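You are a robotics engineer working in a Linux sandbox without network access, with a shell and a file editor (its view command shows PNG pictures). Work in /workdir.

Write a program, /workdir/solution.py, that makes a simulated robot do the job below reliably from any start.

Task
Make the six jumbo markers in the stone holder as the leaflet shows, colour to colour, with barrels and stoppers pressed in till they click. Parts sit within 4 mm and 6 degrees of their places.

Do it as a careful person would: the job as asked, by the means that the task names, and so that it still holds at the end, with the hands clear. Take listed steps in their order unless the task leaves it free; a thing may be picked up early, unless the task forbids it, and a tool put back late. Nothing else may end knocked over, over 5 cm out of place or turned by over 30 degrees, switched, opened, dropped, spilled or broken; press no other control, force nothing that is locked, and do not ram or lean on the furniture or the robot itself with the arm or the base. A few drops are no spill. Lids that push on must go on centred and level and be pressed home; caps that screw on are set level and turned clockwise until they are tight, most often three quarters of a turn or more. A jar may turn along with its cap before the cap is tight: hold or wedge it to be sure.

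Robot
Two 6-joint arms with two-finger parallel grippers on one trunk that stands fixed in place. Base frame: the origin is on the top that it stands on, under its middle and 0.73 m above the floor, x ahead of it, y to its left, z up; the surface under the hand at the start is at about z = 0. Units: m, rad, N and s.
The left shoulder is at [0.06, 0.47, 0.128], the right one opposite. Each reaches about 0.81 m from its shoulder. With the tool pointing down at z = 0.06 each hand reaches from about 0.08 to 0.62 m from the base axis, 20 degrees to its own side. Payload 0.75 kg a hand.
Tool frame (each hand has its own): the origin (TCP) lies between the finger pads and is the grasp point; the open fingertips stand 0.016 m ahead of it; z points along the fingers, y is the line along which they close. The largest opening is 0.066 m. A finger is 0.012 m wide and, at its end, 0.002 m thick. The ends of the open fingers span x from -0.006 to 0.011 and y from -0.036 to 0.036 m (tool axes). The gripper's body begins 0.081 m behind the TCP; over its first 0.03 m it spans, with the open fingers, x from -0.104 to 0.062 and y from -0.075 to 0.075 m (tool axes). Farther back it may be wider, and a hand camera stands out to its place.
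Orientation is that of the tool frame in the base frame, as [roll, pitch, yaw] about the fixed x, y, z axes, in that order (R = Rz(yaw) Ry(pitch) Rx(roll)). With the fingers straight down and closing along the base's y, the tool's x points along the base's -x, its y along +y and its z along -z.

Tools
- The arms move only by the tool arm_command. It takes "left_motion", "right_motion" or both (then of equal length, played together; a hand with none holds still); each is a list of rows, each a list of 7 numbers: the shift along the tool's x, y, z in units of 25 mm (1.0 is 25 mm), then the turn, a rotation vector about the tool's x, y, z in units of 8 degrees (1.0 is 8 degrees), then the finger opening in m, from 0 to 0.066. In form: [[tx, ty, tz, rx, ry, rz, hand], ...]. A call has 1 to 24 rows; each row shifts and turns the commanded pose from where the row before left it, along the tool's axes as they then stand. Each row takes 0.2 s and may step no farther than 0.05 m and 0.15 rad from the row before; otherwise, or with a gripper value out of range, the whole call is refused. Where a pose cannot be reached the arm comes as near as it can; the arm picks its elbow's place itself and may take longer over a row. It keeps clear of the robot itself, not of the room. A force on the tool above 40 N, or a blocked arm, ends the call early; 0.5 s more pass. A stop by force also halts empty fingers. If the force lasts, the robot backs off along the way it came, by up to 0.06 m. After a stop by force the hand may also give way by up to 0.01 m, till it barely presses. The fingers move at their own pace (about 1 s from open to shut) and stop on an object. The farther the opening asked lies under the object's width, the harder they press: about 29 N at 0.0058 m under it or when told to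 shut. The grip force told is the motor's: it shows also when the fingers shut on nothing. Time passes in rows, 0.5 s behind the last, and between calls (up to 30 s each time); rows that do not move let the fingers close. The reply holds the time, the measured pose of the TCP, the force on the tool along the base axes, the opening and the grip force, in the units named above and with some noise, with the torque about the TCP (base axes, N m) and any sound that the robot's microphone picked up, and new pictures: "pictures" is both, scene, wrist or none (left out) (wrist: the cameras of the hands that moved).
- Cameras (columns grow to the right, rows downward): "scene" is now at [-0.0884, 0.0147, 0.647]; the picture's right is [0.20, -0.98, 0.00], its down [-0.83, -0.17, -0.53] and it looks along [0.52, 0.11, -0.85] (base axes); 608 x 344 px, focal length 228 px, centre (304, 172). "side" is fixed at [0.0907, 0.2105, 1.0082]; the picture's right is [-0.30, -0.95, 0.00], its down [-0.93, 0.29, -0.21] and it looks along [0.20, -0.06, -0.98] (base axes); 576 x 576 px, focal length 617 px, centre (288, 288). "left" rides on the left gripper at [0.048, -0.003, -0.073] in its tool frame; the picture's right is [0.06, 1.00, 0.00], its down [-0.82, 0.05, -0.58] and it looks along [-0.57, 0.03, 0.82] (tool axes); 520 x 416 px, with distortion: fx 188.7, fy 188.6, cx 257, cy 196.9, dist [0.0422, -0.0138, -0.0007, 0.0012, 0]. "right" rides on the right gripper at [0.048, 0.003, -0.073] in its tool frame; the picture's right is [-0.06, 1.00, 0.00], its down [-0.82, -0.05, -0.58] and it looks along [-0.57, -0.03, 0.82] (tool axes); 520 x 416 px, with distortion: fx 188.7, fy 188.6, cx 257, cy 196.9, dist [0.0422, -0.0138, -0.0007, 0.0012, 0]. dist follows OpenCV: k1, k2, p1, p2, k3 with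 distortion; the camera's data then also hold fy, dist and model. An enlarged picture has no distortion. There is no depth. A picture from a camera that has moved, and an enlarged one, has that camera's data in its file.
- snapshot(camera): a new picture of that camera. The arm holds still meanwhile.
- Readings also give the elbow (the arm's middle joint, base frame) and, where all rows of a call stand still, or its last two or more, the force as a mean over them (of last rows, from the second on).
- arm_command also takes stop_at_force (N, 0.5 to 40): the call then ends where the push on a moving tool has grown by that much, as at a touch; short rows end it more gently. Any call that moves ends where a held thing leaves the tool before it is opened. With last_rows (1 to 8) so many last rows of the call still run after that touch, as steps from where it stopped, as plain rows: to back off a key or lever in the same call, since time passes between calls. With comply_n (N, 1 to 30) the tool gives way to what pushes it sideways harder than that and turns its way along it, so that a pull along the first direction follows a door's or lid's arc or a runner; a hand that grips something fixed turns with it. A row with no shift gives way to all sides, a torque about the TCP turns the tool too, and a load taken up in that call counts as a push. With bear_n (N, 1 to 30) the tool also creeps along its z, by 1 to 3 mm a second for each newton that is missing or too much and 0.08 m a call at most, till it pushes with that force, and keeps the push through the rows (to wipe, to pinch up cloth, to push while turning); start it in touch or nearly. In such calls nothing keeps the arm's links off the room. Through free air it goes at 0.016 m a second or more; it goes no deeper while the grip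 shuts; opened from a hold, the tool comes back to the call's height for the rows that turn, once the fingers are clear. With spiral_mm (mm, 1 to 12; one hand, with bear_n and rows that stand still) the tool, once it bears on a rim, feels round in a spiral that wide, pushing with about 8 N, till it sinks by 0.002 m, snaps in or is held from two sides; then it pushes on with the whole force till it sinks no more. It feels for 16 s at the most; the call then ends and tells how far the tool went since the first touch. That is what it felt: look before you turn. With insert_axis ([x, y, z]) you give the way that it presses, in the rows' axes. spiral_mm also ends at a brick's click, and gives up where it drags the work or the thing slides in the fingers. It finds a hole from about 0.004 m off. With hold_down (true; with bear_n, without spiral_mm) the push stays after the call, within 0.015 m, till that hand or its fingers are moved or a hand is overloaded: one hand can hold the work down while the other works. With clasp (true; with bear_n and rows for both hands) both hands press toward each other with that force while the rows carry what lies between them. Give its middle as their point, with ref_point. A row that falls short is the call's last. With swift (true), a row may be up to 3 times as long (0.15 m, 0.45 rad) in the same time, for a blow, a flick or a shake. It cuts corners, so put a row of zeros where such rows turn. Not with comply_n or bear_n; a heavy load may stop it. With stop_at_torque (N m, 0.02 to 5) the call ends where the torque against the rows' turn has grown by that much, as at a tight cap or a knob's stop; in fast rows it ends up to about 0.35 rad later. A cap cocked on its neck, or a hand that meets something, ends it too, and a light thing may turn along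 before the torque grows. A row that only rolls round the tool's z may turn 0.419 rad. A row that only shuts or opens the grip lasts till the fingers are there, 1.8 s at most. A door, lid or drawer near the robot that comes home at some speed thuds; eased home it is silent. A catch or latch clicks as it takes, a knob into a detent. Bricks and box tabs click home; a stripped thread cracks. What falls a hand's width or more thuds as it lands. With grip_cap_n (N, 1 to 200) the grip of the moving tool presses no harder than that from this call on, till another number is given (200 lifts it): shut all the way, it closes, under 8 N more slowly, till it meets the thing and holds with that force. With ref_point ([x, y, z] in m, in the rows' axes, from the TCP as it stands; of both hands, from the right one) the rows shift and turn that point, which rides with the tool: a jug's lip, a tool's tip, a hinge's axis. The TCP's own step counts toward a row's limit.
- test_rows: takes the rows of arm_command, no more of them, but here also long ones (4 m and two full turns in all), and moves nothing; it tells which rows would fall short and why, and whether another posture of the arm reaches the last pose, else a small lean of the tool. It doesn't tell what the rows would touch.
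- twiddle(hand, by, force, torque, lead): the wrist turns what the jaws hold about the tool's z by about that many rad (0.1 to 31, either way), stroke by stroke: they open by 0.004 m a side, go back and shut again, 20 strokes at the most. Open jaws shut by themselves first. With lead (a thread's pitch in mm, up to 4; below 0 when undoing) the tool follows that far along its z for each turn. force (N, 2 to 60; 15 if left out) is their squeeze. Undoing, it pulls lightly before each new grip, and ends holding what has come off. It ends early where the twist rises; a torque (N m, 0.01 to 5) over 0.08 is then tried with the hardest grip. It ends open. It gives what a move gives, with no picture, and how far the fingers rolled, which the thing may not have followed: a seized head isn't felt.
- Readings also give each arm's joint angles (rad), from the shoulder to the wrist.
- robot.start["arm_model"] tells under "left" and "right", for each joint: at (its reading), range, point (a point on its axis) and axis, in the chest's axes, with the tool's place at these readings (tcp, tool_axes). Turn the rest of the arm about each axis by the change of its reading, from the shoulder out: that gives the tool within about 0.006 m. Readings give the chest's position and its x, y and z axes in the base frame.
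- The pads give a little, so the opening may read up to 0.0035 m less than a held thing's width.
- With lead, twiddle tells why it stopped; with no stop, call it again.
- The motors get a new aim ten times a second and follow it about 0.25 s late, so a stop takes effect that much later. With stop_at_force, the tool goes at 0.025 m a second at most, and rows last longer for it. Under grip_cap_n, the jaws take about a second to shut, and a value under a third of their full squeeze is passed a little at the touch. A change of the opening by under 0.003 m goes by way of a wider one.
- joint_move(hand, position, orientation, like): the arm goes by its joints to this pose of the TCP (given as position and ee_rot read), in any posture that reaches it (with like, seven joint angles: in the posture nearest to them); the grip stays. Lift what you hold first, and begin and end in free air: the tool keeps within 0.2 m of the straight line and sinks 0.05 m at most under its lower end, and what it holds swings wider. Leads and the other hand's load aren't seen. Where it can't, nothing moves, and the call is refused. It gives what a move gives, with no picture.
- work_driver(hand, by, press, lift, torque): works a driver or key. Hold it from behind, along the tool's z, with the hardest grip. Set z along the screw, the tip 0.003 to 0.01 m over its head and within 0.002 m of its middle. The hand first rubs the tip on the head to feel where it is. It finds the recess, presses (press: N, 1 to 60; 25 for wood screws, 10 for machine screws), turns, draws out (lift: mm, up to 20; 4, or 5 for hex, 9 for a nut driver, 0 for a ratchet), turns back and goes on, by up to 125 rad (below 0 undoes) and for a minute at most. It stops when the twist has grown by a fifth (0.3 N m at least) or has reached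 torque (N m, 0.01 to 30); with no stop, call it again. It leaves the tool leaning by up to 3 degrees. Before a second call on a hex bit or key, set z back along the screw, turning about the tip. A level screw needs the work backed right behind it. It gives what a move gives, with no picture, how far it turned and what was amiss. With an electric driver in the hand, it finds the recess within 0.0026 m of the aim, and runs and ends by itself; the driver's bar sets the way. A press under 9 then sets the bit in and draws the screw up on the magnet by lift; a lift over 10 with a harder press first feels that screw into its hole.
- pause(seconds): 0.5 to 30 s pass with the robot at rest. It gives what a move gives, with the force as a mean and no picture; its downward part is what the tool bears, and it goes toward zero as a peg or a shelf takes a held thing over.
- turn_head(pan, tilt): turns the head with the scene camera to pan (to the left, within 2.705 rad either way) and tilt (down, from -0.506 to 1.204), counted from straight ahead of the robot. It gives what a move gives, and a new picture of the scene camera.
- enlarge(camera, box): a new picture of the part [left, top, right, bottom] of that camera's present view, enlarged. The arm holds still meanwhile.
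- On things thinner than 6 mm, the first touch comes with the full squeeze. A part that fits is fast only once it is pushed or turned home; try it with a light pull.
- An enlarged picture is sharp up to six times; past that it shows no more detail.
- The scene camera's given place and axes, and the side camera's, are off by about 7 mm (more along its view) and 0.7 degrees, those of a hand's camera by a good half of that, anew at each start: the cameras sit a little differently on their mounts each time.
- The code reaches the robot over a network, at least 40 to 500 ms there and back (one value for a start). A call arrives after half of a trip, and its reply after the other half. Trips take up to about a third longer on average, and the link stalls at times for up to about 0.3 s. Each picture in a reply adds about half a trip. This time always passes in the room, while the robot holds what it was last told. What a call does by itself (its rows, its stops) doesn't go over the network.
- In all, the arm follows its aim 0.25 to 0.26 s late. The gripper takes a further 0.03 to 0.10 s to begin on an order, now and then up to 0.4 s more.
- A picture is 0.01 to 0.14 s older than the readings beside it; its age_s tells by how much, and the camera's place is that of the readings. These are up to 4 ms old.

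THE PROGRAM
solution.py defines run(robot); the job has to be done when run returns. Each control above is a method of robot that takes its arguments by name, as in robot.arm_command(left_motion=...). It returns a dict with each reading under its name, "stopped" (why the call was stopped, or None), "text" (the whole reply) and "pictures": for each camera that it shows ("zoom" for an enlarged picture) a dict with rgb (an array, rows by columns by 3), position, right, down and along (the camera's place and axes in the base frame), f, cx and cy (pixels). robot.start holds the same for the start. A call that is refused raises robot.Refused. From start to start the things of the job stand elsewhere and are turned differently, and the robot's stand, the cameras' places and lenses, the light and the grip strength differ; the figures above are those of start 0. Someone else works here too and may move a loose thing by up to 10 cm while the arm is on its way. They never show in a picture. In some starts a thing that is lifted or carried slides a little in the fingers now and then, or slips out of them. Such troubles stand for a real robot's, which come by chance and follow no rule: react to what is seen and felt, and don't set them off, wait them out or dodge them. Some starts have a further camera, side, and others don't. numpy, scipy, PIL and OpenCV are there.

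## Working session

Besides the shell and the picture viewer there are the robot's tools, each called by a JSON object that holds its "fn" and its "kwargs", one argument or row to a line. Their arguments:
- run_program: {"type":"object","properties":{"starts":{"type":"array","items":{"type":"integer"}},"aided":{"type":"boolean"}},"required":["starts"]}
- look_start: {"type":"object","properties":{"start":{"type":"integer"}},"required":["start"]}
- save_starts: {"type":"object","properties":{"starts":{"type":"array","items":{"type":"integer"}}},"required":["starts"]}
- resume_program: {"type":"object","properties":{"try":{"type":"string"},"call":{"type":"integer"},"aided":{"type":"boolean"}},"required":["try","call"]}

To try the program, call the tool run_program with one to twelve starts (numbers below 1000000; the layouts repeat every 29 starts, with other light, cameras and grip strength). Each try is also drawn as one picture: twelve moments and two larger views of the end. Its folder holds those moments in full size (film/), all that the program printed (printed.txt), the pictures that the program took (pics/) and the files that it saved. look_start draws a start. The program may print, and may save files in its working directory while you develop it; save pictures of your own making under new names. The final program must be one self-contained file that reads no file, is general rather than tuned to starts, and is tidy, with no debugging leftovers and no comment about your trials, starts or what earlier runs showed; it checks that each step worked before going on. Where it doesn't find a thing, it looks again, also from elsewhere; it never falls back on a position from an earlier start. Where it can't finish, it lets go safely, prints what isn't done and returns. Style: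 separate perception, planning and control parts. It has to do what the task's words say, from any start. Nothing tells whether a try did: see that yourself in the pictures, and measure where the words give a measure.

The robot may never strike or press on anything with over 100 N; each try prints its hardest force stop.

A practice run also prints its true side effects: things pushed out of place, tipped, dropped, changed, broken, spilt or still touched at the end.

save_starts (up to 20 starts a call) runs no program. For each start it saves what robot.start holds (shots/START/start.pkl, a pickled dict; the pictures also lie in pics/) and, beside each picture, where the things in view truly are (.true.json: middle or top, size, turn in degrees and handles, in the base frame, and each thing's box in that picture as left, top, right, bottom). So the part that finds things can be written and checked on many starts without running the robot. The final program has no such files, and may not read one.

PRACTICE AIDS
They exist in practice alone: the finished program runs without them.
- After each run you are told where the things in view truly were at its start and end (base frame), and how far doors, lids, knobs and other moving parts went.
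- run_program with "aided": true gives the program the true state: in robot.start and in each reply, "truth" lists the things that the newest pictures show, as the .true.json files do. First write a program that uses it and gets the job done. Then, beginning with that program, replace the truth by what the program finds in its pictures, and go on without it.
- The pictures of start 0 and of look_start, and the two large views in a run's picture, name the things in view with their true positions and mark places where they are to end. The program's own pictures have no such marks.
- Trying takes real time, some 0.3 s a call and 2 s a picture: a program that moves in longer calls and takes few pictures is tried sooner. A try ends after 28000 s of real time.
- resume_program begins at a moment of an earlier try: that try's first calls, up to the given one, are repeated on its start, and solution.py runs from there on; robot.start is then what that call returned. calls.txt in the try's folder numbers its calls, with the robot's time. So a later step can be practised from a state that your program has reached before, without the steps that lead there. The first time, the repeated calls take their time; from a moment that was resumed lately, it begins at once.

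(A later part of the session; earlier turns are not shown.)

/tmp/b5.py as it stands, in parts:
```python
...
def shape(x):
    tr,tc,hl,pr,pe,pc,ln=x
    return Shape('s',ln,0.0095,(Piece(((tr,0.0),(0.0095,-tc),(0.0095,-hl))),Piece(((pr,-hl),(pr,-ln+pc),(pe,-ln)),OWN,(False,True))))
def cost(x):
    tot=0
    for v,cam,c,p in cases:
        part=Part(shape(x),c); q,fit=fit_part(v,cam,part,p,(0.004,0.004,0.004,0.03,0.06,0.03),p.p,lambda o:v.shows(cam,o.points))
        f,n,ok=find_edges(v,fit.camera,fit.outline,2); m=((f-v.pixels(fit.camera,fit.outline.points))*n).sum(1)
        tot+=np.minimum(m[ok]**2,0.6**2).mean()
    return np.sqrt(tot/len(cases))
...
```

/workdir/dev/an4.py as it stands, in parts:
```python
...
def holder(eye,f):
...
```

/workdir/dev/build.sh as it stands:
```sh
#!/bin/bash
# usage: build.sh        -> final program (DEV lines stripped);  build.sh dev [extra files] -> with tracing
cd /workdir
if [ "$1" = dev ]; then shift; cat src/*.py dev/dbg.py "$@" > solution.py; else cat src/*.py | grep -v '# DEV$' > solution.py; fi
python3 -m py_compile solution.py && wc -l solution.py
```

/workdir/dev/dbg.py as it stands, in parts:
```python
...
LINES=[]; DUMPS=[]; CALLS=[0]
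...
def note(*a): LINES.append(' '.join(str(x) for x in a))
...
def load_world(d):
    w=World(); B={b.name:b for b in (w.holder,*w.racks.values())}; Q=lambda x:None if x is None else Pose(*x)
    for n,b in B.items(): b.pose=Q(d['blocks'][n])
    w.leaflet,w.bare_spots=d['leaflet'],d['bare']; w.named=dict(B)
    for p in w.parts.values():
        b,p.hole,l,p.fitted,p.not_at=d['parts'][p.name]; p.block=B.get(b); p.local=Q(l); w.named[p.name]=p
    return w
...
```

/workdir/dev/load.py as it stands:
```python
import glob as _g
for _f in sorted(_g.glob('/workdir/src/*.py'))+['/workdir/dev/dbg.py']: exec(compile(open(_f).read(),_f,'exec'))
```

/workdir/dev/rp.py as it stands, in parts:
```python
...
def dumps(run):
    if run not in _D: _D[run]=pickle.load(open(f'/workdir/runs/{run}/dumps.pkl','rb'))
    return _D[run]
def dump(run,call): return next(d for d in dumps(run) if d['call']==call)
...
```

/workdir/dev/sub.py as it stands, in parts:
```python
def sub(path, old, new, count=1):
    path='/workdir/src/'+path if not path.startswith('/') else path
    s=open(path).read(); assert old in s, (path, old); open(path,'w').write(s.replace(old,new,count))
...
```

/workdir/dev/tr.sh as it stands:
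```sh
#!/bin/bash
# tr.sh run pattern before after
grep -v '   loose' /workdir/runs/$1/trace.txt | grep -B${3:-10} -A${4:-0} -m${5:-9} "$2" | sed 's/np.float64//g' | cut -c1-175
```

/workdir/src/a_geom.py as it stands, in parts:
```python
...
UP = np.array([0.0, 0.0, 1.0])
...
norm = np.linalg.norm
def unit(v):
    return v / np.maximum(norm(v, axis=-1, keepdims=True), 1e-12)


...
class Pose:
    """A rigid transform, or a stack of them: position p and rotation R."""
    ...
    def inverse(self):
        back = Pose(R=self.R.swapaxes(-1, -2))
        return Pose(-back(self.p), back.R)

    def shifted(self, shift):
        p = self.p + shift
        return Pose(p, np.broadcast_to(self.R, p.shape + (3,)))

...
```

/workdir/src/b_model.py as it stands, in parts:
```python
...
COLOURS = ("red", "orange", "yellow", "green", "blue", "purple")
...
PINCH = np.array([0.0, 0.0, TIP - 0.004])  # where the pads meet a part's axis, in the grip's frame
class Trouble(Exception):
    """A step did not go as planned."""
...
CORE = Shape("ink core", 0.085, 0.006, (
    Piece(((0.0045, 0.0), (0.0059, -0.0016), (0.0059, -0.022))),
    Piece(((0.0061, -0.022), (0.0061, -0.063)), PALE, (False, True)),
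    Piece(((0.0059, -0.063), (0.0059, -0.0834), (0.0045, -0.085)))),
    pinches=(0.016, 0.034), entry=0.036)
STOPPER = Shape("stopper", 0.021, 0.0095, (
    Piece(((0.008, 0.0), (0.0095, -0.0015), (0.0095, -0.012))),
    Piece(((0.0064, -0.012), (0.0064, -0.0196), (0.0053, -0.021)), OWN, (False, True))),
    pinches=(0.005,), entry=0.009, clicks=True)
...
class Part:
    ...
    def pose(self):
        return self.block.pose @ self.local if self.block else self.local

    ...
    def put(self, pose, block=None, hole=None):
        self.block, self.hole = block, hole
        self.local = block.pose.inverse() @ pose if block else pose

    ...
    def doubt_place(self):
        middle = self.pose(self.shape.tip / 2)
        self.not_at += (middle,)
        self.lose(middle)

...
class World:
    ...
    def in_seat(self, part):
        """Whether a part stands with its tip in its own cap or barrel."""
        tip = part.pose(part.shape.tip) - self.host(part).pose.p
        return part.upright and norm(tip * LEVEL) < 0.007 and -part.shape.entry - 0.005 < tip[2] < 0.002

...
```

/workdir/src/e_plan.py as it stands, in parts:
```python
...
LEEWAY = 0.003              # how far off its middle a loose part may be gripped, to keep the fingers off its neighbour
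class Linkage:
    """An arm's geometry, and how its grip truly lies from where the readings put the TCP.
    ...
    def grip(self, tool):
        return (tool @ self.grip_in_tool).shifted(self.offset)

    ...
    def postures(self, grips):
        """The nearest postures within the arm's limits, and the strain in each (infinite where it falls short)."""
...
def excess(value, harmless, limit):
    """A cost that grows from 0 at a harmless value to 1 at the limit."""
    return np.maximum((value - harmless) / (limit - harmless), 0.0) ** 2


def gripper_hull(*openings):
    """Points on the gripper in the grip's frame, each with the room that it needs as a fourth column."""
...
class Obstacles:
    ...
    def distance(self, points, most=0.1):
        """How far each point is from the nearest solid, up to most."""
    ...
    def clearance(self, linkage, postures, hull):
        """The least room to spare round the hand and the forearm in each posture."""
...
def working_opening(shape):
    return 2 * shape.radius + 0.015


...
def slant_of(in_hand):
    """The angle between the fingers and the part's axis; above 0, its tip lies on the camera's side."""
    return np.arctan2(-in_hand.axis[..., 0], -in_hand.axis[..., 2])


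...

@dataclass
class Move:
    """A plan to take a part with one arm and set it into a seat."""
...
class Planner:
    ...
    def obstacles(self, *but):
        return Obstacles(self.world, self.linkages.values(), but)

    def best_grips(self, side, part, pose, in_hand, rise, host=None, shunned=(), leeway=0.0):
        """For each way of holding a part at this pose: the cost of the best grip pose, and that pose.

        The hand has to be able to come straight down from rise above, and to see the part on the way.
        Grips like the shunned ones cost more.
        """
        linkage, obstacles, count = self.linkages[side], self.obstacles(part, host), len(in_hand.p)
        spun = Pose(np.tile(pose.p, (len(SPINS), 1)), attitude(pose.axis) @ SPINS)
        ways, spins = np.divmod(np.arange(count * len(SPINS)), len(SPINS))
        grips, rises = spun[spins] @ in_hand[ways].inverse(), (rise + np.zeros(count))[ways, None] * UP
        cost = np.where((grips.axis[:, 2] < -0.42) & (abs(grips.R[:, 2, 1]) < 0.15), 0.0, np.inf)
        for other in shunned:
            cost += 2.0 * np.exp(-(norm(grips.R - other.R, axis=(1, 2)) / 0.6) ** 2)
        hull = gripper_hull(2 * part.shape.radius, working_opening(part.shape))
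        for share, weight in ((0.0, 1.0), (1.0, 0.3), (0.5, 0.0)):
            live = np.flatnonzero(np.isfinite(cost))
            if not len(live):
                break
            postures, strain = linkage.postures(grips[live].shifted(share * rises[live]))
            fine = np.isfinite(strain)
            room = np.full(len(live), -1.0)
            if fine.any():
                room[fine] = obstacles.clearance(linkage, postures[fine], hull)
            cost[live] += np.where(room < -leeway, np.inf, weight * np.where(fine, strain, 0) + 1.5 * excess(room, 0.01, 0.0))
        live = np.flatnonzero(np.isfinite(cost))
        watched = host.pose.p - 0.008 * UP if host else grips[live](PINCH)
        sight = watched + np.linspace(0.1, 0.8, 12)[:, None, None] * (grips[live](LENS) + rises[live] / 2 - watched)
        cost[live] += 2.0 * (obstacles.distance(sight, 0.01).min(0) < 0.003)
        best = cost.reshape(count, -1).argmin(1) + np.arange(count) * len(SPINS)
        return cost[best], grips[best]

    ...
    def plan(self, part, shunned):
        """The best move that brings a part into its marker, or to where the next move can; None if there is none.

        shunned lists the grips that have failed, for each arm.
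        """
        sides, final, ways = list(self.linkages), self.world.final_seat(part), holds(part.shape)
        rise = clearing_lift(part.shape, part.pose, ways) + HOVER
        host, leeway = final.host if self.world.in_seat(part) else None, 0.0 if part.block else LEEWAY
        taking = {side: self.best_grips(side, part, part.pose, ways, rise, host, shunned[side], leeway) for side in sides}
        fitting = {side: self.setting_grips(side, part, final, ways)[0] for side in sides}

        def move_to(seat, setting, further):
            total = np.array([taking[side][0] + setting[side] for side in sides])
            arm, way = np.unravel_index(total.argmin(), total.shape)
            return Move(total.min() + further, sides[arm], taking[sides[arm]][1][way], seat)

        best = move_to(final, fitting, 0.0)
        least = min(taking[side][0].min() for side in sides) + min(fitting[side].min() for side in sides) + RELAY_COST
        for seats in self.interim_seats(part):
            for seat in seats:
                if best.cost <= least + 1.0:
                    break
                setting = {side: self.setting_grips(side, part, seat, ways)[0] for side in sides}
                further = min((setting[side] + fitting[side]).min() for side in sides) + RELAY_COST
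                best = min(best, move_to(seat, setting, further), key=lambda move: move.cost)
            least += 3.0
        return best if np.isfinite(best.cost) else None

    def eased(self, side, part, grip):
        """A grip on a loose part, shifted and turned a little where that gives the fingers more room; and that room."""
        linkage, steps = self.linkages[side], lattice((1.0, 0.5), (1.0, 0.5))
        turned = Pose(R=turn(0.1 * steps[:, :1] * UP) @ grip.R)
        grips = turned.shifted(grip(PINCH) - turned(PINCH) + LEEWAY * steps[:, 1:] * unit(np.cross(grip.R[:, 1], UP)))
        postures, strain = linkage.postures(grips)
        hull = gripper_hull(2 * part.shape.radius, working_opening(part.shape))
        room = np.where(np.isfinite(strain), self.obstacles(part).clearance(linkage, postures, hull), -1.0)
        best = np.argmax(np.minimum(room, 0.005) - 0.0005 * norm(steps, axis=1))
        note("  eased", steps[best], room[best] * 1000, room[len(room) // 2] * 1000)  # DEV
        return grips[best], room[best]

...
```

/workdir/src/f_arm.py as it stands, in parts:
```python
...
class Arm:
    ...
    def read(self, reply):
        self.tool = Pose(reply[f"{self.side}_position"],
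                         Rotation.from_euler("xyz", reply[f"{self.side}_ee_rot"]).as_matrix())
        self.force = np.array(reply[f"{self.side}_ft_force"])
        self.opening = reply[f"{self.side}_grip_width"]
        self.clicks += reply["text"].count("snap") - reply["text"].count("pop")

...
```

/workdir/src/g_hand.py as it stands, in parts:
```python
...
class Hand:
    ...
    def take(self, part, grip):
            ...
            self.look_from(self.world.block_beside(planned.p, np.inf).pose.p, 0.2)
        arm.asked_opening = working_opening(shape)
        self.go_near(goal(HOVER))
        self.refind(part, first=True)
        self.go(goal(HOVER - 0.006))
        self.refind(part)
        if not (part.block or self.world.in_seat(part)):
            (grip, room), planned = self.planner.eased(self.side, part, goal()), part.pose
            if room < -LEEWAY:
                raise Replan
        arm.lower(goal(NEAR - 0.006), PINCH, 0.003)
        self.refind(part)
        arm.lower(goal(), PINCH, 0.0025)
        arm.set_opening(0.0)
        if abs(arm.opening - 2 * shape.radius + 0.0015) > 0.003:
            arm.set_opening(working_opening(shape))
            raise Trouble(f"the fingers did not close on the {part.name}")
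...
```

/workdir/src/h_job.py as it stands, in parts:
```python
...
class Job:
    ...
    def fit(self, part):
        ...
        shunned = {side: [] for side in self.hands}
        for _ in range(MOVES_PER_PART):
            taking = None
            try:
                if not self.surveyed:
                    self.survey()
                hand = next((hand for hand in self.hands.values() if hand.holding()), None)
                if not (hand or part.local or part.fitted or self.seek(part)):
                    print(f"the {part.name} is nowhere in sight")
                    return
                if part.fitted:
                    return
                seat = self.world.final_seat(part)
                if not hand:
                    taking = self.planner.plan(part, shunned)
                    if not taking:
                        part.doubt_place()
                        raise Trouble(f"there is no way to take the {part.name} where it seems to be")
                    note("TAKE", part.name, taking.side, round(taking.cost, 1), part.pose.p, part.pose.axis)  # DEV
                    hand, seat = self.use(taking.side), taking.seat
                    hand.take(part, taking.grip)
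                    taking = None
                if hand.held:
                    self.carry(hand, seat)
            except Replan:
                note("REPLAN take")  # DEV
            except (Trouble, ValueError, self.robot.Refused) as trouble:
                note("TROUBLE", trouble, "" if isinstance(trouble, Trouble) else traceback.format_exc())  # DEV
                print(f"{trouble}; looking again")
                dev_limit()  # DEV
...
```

View /tmp/see.png

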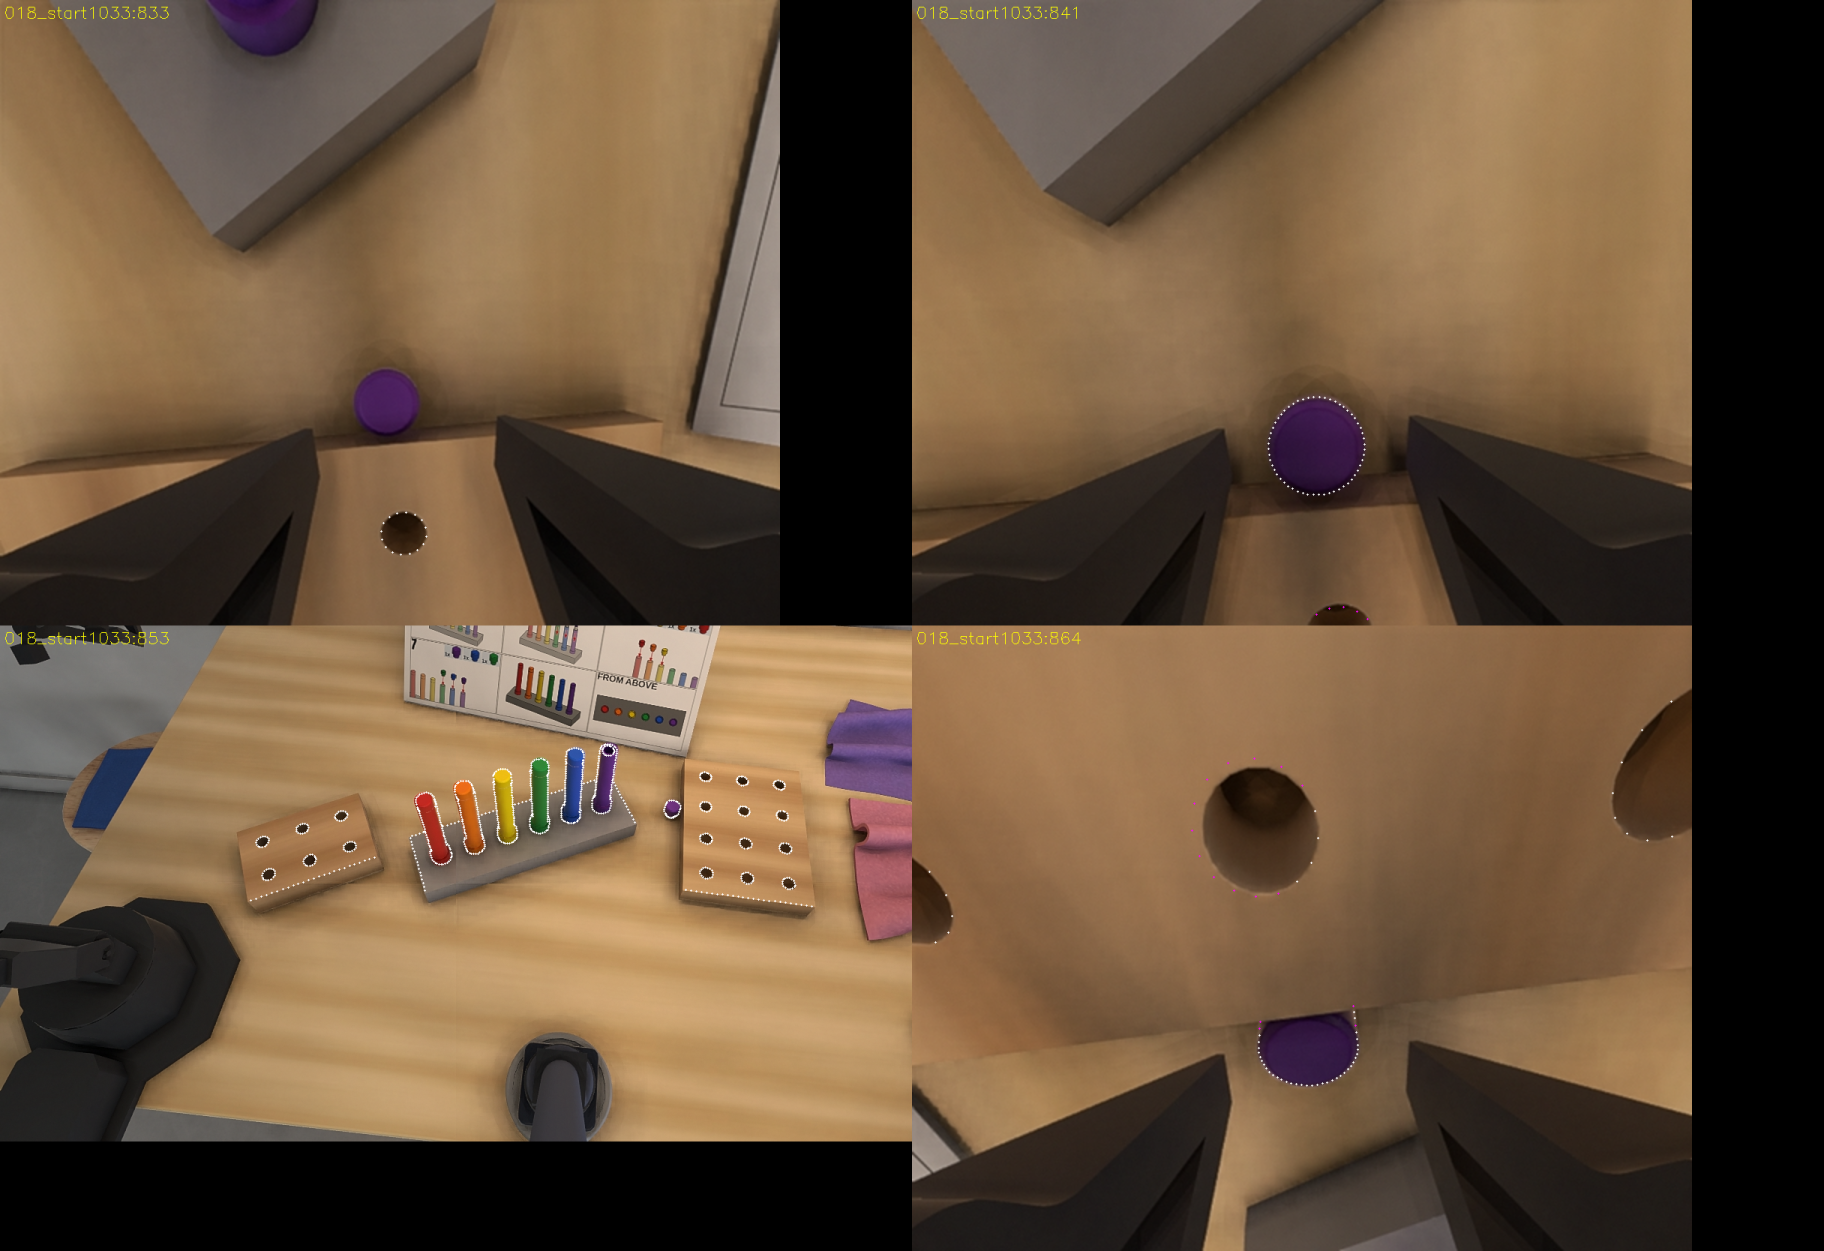

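```bash
cd /workdir && cat > /tmp/t5.py <<'E'
exec(open('/workdir/dev/rp.py').read())
for call in (841,864):
    d=dump('018_start1033',call); w=load_world(d['world']); p=w.named['purple stopper']
    links={s:Linkage(np.array([0.06,y,0.128])) for s,y in (('left',0.47),('right',-0.47))}
    L=links['right']; L.offset=d['offset']; L.grip_in_tool=Pose(*d['git'])
    P=Planner(w,links); g=Pose(*d['grip']); g=g.shifted(p.pose(-0.005*UP)-g(PINCH))
    rack=w.racks[CORE]; print('stopper in rack',rack.pose.inverse()(p.pose.p)*1000,'axis',g.axis, 'holder', w.holder.pose.inverse()(p.pose.p)*1000)
    hull=gripper_hull(2*p.shape.radius,working_opening(p.shape)); O=P.obstacles(p)
    pts=g(hull[:,:3]); dist=O.distance(pts)-hull[:,3]; i=dist.argmin(); print(dist[i]*1000,hull[i]*1000,pts[i]*1000)
    post,strain=L.postures(g[None]); print(O.clearance(L,post,hull)*1000, strain)
    print(P.eased('right',p,g)[1],LINES[-1])
E
python3 /tmp/t5.py
```

```text
stopper in rack [ 86.72 -22.35  18.91] axis [ 0.02  0.26 -0.97] holder [195.59 -27.    18.91]
-3.116112336154069 [-12.6 -27.6  -4.    3.1] [ 315.9  -133.79   25.98]
[-3.12] [0.52]
-0.003116112336153753   eased [0. 0.] -3.116112336153753 -3.116112336153753
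stopper in rack [ 88.61 -23.14  19.75] axis [ 0.04  0.31 -0.95] holder [195.41 -27.72  19.75]
-3.1143818641703476 [12.6 27.6 -4.   3.1] [ 314.98 -132.92   25.99]
[-3.11] [0.1]
-0.0031143818641702747   eased [0. 0.] -3.1143818641702747 -3.1143818641702747
```

```bash
cd /workdir && python3 - <<'E'
exec(open('/workdir/dev/sub.py').read())
sub('e_plan.py','''    def best_grips(self, side, part, pose, in_hand, rise, host=None, shunned=(), leeway=0.0):
        """For each way of holding a part at this pose: the cost of the best grip pose, and that pose.

        The hand has to be able to come straight down from rise above, and to see the part on the way.
        Grips like the shunned ones cost more.
        """''','''    def best_grips(self, side, part, pose, in_hand, rise, host=None, shunned=(), asides=(0.0,)):
        """For each way of holding a part at this pose: the cost of the best grip pose, and that pose.

        The hand has to be able to come straight down from rise above, and to see the part on the way.
        It may keep aside by any of these distances along its x. Grips like the shunned ones cost more.
        """''')
sub('e_plan.py','''                room[fine] = obstacles.clearance(linkage, postures[fine], hull)
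            cost[live] += np.where(room < -leeway, np.inf, weight * np.where(fine, strain, 0) + 1.5 * excess(room, 0.01, 0.0))
''','''                room[fine] = np.max([obstacles.clearance(linkage, postures[fine], hull + (aside, 0, 0, 0)) - abs(aside) / 4
                                     for aside in asides], axis=0)
            cramp = 1.5 * excess(room, 0.01, 0.0) + excess(room, 0.001, 0.0)
            cost[live] += np.where(room < least_room(part), np.inf, weight * np.where(fine, strain, 0) + cramp)
''')
sub('e_plan.py','''        host, leeway = final.host if self.world.in_seat(part) else None, 0.0 if part.block else LEEWAY
        taking = {side: self.best_grips(side, part, part.pose, ways, rise, host, shunned[side], leeway) for side in sides}
''','''        host, asides = final.host if self.world.in_seat(part) else None, (0.0,) if part.block else (0.0, LEEWAY, -LEEWAY)
        taking = {side: self.best_grips(side, part, part.pose, ways, rise, host, shunned[side], asides) for side in sides}
''')
sub('e_plan.py','LEEWAY * steps[:, 1:] * unit(np.cross(grip.R[:, 1], UP)))','LEEWAY * steps[:, 1:] * grip.R[:, 0])')
sub('e_plan.py','''@dataclass
class Move:''','''def least_room(part):
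    """The room that a grip must leave. The more often a part could not be had, the more of the margin is given up."""
    return -0.001 * min(1 + len(part.not_at), 4)


@dataclass
class Move:''')
sub('g_hand.py','if room < -LEEWAY:','if room < least_room(part) - 0.001:')
sub('h_job.py','''                    if not taking:
                        part.doubt_place()
                        raise Trouble(f"there is no way to take the {part.name} where it seems to be")
''','''                    if not taking:
                        print(f"there is no way to take the {part.name} where it seems to be; looking again")
                        note("NOWAY", part.name, part.pose.p, part.pose.axis)  # DEV
                        self.surveyed = not part.block  # a loose part is then sought from close by
                        part.doubt_place()
                        continue
''')
sub('h_job.py','''is nowhere in sight")
''','''is nowhere in sight")
                    self.surveyed = False
''')
sub('/workdir/dev/summ.py',"'SEEK')","'SEEK','NOWAY')")
E
cat > /tmp/t6.py <<'E'
exec(open('/workdir/dev/rp.py').read())
import time
for run in sys.argv[1:]:
    ds=dumps(run); d=next(d for d in ds if d['kind']=='look' and load_world(d['world']).parts[CORE,5].fitted and load_world(d['world']).parts[CORE,4].fitted and d['block']!='holder')
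    w=load_world(d['world'])
    links={s:Linkage(np.array([0.06,y,0.128])) for s,y in (('left',0.47),('right',-0.47))}
    P=Planner(w,links); res=[]
    for c in range(6):
        p=w.parts[STOPPER,c]
        if p.local and not p.fitted:
            t=time.time(); m=P.plan(p,{'left':[],'right':[]})
            if m:
                g,room=P.eased(m.side,p,m.grip)
                if room<0.007 or m.cost>2: res.append(f"{COLOURS[c][:3]} {m.side[0]} {m.cost:.1f} {'F' if m.seat.host else 'relay'} sl{np.degrees(slant_of(m.grip.inverse()@p.pose)):.0f} room {room*1000:.1f} by{norm(g.p-m.grip.p)*1000:.0f} {time.time()-t:.0f}s")
            else: res.append(COLOURS[c]+' NONE')
    print(run[-4:],res,flush=True)
E
export OMP_NUM_THREADS=1 OPENBLAS_NUM_THREADS=1; (timeout 570 python3 /tmp/t6.py 017_start10{21,22,24,26,28,29} 018_start103{1,2} > /tmp/a.txt 2>&1 & timeout 570 python3 /tmp/t6.py 017_start10{20,23,25,27,30} 018_start103{3,4} >/tmp/b.txt 2>&1; wait); cat /tmp/a.txt /tmp/b.txt; dev/tr.sh 018_start1031 "SEATED orange barrel" 16 0 1 | cut -c1-150
```

```text
1021 ['red l 0.4 F sl26 room 6.0 by0 1s', 'ora r 3.3 relay sl18 room 8.1 by0 1s', 'blu r 4.8 F sl61 room 5.6 by0 2s']
1022 ['ora r 2.6 F sl42 room 6.6 by0 1s', 'yel r 3.3 F sl42 room 2.0 by3 1s']
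1024 ['yel r 1.2 F sl34 room 6.4 by0 1s', 'pur r 8.5 relay sl125 room 1.8 by2 4s']
1026 ['red r 1.9 F sl34 room 3.6 by3 1s', 'blu r 1.4 F sl26 room 3.9 by3 1s', 'pur r 0.5 F sl18 room 6.6 by0 1s']
1028 ['orange NONE', 'blu r 4.4 F sl26 room 1.6 by3 0s']
1029 ['ora r 3.2 F sl61 room 5.5 by0 0s', 'blu r 4.9 F sl61 room 5.6 by0 3s', 'pur r 4.9 F sl61 room 5.6 by0 3s']
1031 ['gre l 0.6 F sl18 room 5.3 by2 1s']
1032 ['red r 3.8 relay sl18 room 5.5 by3 1s', 'yel l 1.9 F sl18 room 5.7 by0 1s', 'gre r 2.6 F sl49 room 11.3 by0 1s', 'blu l 0.4 F sl18 room 5.2 by0 1s']
1020 ['blu l 0.4 F sl26 room 5.7 by2 1s']
1023 ['blu r 0.5 F sl26 room 6.2 by0 1s']
1025 ['red r 3.0 F sl61 room 5.2 by0 0s']
1027 ['ora r 2.2 F sl42 room 7.2 by0 1s']
1030 []
1033 ['gre l 0.3 F sl26 room 5.9 by0 1s', 'pur r 6.3 relay sl-0 room 1.9 by3 3s']
1034 ['purple NONE']
  depth 12.1 push 4.2 tip [ -0.    -0.15 -12.14] top [ -0.25   0.37 -12.14]
      [l #98 t=142.8 n=1 p=[165.1 137.4 142.1] e=[1.96 0.09 5.9 ] a=1.2 f=[0.2 2.  4.5] w=17.7]  
  depth 17.2 push 2.1 tip [  0.1    0.07 -17.24] top [ -0.04   0.36 -17.24]
      [l #99 t=143.7 n=1 p=[165.  136.6 139.7] e=[ 1.84 -0.56  8.5 ] a=1.4 f=[-0.2  1.4 10.1] w=17.5]  
  depth 19.6 push 7.7 tip [ -0.08  -1.45 -19.63] top [ -0.14  -0.42 -19.64]
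      [l #100 t=144.6 n=1 p=[164.9 135.9 135.1] e=[ 1.62 -1.74  8.89] a=1.3 f=[-0.5  1.1  9.9] w=17.5]  
  depth 24.2 push 7.5 tip [ -0.35  -1.81 -24.24] top [ -0.24  -1.13 -24.24]
      [l #101 t=145.6 n=1 p=[164.6 136.4 130.4] e=[ 1.1  -2.33  9.18] a=1.6 f=[ 0.8  0.5 10.4] w=17.5]  heard: snap
  depth 28.9 push 8.0 tip [ -0.63  -1.97 -28.93] top [ -0.54  -0.6  -28.93]
      [l #102 t=146.7 n=2 p=[164.6 136.5 130.2] e=[ 2.47 -0.04  3.79] a=1.0 f=[-0.3  1.1  5.4] w=17.5]  
      [l #103 t=147.9 n=1 p=[164.4 136.7 129.8] e=[2.27 0.16 3.39] a=1.0 f=[-1.   1.6  1.4] w=33.7]  
      [l #104 t=149.0 n=2 p=[163.  137.3 172.7] e=[ 0.87  0.76 -6.99] a=0.7 f=[-0.1 -0.5 -2.5] w=33.7]  
  LOOK #105 left span 0.006
    locate holder 237 0.92 [-0.37  0.24  0.54] [-0.06 -0.04 -0.08] 1
  offset left [-10.62  -2.09   7.78] [-2.9  -4.25 -4.92]
    measure orange barrel 139 1.0 [-0.42 -1.48  0.29] [-0.   -0.01  1.  ]
  SEATED orange barrel [-63.09  -1.53 141.29] [-0.   -0.01  1.  ]
```

```bash
cd /workdir && cat > /tmp/t7.py <<'E'
exec(open('/workdir/dev/rp.py').read())
ds=dumps('017_start1028'); d=next(d for d in ds if d['kind']=='look' and load_world(d['world']).parts[CORE,5].fitted and d['block']!='holder')
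w=load_world(d['world']); links={s:Linkage(np.array([0.06,y,0.128])) for s,y in (('left',0.47),('right',-0.47))}
P=Planner(w,links); p=w.named['orange stopper']; print(p.pose.p, w.racks[CORE].pose.inverse()(p.pose.p)*1000, np.degrees(w.racks[CORE].pose.yaw),w.racks[CORE].pose.p)
for n in range(4):
    p.not_at=(np.zeros(3),)*n; m=P.plan(p,{'left':[],'right':[]})
    if m: g,room=P.eased(m.side,p,m.grip); print(n,m.side,m.cost,m.seat.host is not None,g.axis,room)
    else: print(n,None)
# sweep: stopper touching each side of the core rack
rack=w.racks[CORE]
for x,y in [(0.085,-0.06),(0.085,0),(0.085,0.06),(-0.085,-0.06),(-0.085,0),(-0.085,0.06),(-0.04,0.108),(0.04,0.108),(-0.04,-0.108),(0.04,-0.108)]:
    for q in w.parts.values():
        if q.shape is STOPPER: q.local=None
    p.put(Pose(rack.pose(np.array([x,y,0.021])))); out=[]
    for n in range(3):
        p.not_at=(np.zeros(3),)*n; m=P.plan(p,{'left':[],'right':[]})
        if m: g,room=P.eased(m.side,p,m.grip); out.append(f"n{n} {m.side} {m.cost:.1f} {'F' if m.seat.host else 'relay'} {g.axis} {room*1000:.1f}"); break
    print(p.pose.p,out)
E
OMP_NUM_THREADS=1 python3 /tmp/t7.py
```

```text
[ 0.18 -0.29  0.02] [ 82.29 -65.66  21.  ] -104.12325655601549 [ 0.26 -0.23  0.  ]
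0 None
1 right 7.019700667161797 True [ 0.07  0.3  -0.95] 0.0007898141066637926
2 right 7.019700667161797 True [ 0.07  0.3  -0.95] 0.0007898141066637926
3 right 7.019700667161797 True [ 0.07  0.3  -0.95] 0.0007898141066637926
[ 0.18 -0.3   0.02] ['n0 right 1.6 F [ 0.07  0.3  -0.95] 3.2']
[ 0.24 -0.31  0.02] ['n0 right 1.5 F [ 0.1   0.43 -0.9 ] 3.6']
[ 0.3  -0.33  0.02] ['n0 right 1.5 F [ 0.1   0.43 -0.9 ] 3.6']
[ 0.22 -0.13  0.02] []
[ 0.28 -0.15  0.02] ['n0 left 2.4 F [-0.12 -0.55 -0.83] 2.8']
[ 0.34 -0.16  0.02] ['n0 left 3.6 F [-0.15 -0.65 -0.74] 3.2']
[ 0.37 -0.22  0.02] ['n0 right 1.8 F [-0.43  0.1  -0.9 ] 3.6']
[ 0.36 -0.3   0.02] ['n0 right 2.0 F [-0.41  0.15 -0.9 ] 2.1']
[ 0.17 -0.17  0.02] ['n0 right 1.6 F [ 0.43 -0.1  -0.9 ] 3.6']
[ 0.15 -0.24  0.02] ['n0 right 1.7 F [ 0.43 -0.1  -0.9 ] 3.6']
```

```bash
cd /workdir && cat > /tmp/t8.py <<'E'
exec(open('/workdir/dev/rp.py').read())
import time
# stoppers touching the core rack, all round it, in several worlds
for run in sys.argv[1:]:
    ds=dumps(run); d=next(d for d in ds if d['kind']=='look' and load_world(d['world']).parts[CORE,5].fitted and d['block']!='holder')
    w=load_world(d['world']); links={s:Linkage(np.array([0.06,y,0.128])) for s,y in (('left',0.47),('right',-0.47))}
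    P=Planner(w,links); p=w.named['green stopper']; rack=w.racks[CORE]; res=[]
    for x,y in [(0.085,-0.06),(0.085,0.06),(-0.085,-0.06),(-0.085,0),(-0.085,0.06),(0,0.108),(0,-0.108)]:
        for q in w.parts.values():
            if q.shape is STOPPER: q.local=None
        p.put(Pose(rack.pose(np.array([x,y,0.021])))); out='NONE'
        hp=w.holder.pose.inverse()(p.pose.p); gap=norm(np.maximum(abs(hp[:2])-(0.135,0.04),0))
        for n in range(4):
            p.not_at=(np.zeros(3),)*n; m=P.plan(p,{'left':[],'right':[]})
            if m: g,room=P.eased(m.side,p,m.grip); out=f"n{n}{m.side[0]}{'F' if m.seat.host else 'r'}{room*1000:.1f}"; break
        res.append(out+(f'(gap{gap*1000:.0f} {p.pose.p[:2]})' if not out.startswith('n0') else ''))
    print(run[-4:],' '.join(res),flush=True)
E
export OMP_NUM_THREADS=1 OPENBLAS_NUM_THREADS=1; (timeout 570 python3 /tmp/t8.py 017_start10{21,22,24,26,28} 018_start103{1,2} > /tmp/a.txt 2>&1 & timeout 570 python3 /tmp/t8.py 017_start10{20,23,25,27,30} 018_start103{3,4} >/tmp/b.txt 2>&1; wait); cat /tmp/a.txt /tmp/b.txt
```

```text
1021 n0lF4.0 n2rr-1.3(gap41 [ 0.25 -0.03]) n0rF3.5 n0rF3.7 n0rF3.5 n0rF3.5 n0rr3.2
1022 n0lF3.6 n0lF3.3 n0rF3.4 n0rF3.6 n0rF3.6 n0rF3.4 n0rF3.4
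1024 n0rF4.0 n0rF4.0 n0lF3.7 n1rr-1.0(gap44 [ 0.25 -0.13]) n1rr-1.0(gap44 [ 0.31 -0.13]) n0rF2.7 n0rF4.0
1026 n0lF3.5 n0lF2.4 n0rF3.8 n0rF3.8 n0rF3.8 n0rF3.8 n0rF3.4
1028 n0rF3.2 n0rF3.6 n3lF-1.4(gap69 [ 0.22 -0.13]) n0lF2.8 n0lF3.2 n0rF3.7 n0rF3.4
1031 n0lF3.7 n0lF3.7 n0rF3.4 n0rF3.4 n0rF3.4 n0rF3.4 n0rr2.9
1032 n0lF4.0 n0lF4.0 n0rF3.5 n0rF3.5 n0rF3.5 n0rF3.5 n0rr3.7
1020 n0rF3.4 n0rF3.4 n2rr-1.3(gap28 [ 0.27 -0.02]) n0lF3.3 n0lF3.4 n0rr2.8 n0rF3.4
1023 n0rF3.7 n0lF2.8 n0rF4.0 n0rF4.0 n0rF4.0 n0rF4.0 n2rF-1.6(gap166 [ 0.43 -0.26])
1025 n0lF3.5 n1lr0.5(gap54 [ 0.21 -0.07]) n0rF3.2 n0rF3.2 n0rF3.2 n0rF3.2 n0rF3.7
1027 n0lF3.8 n0lF3.8 n0rF3.4 n0rF3.4 n0rF3.4 n0lF3.8 n0rr2.2
1030 n0lF4.0 n0lF2.4 n0rF3.5 n0rF3.7 n0rF3.5 n0rF3.5 n0rr3.2
1033 n0rF3.9 n0lF3.9 n0rF3.9 n0rF3.9 n0rF3.9 n0rF3.9 n0rr0.8
1034 NONE(gap16 [ 0.37 -0.03]) n0lF3.8 n0rF3.4 n0rF3.4 n0rF3.4 n0rF3.4 n0rr3.0
```

```bash
cd /workdir && dev/build.sh dev; cp -r src old/src_019
```

```text
2105 solution.py
```

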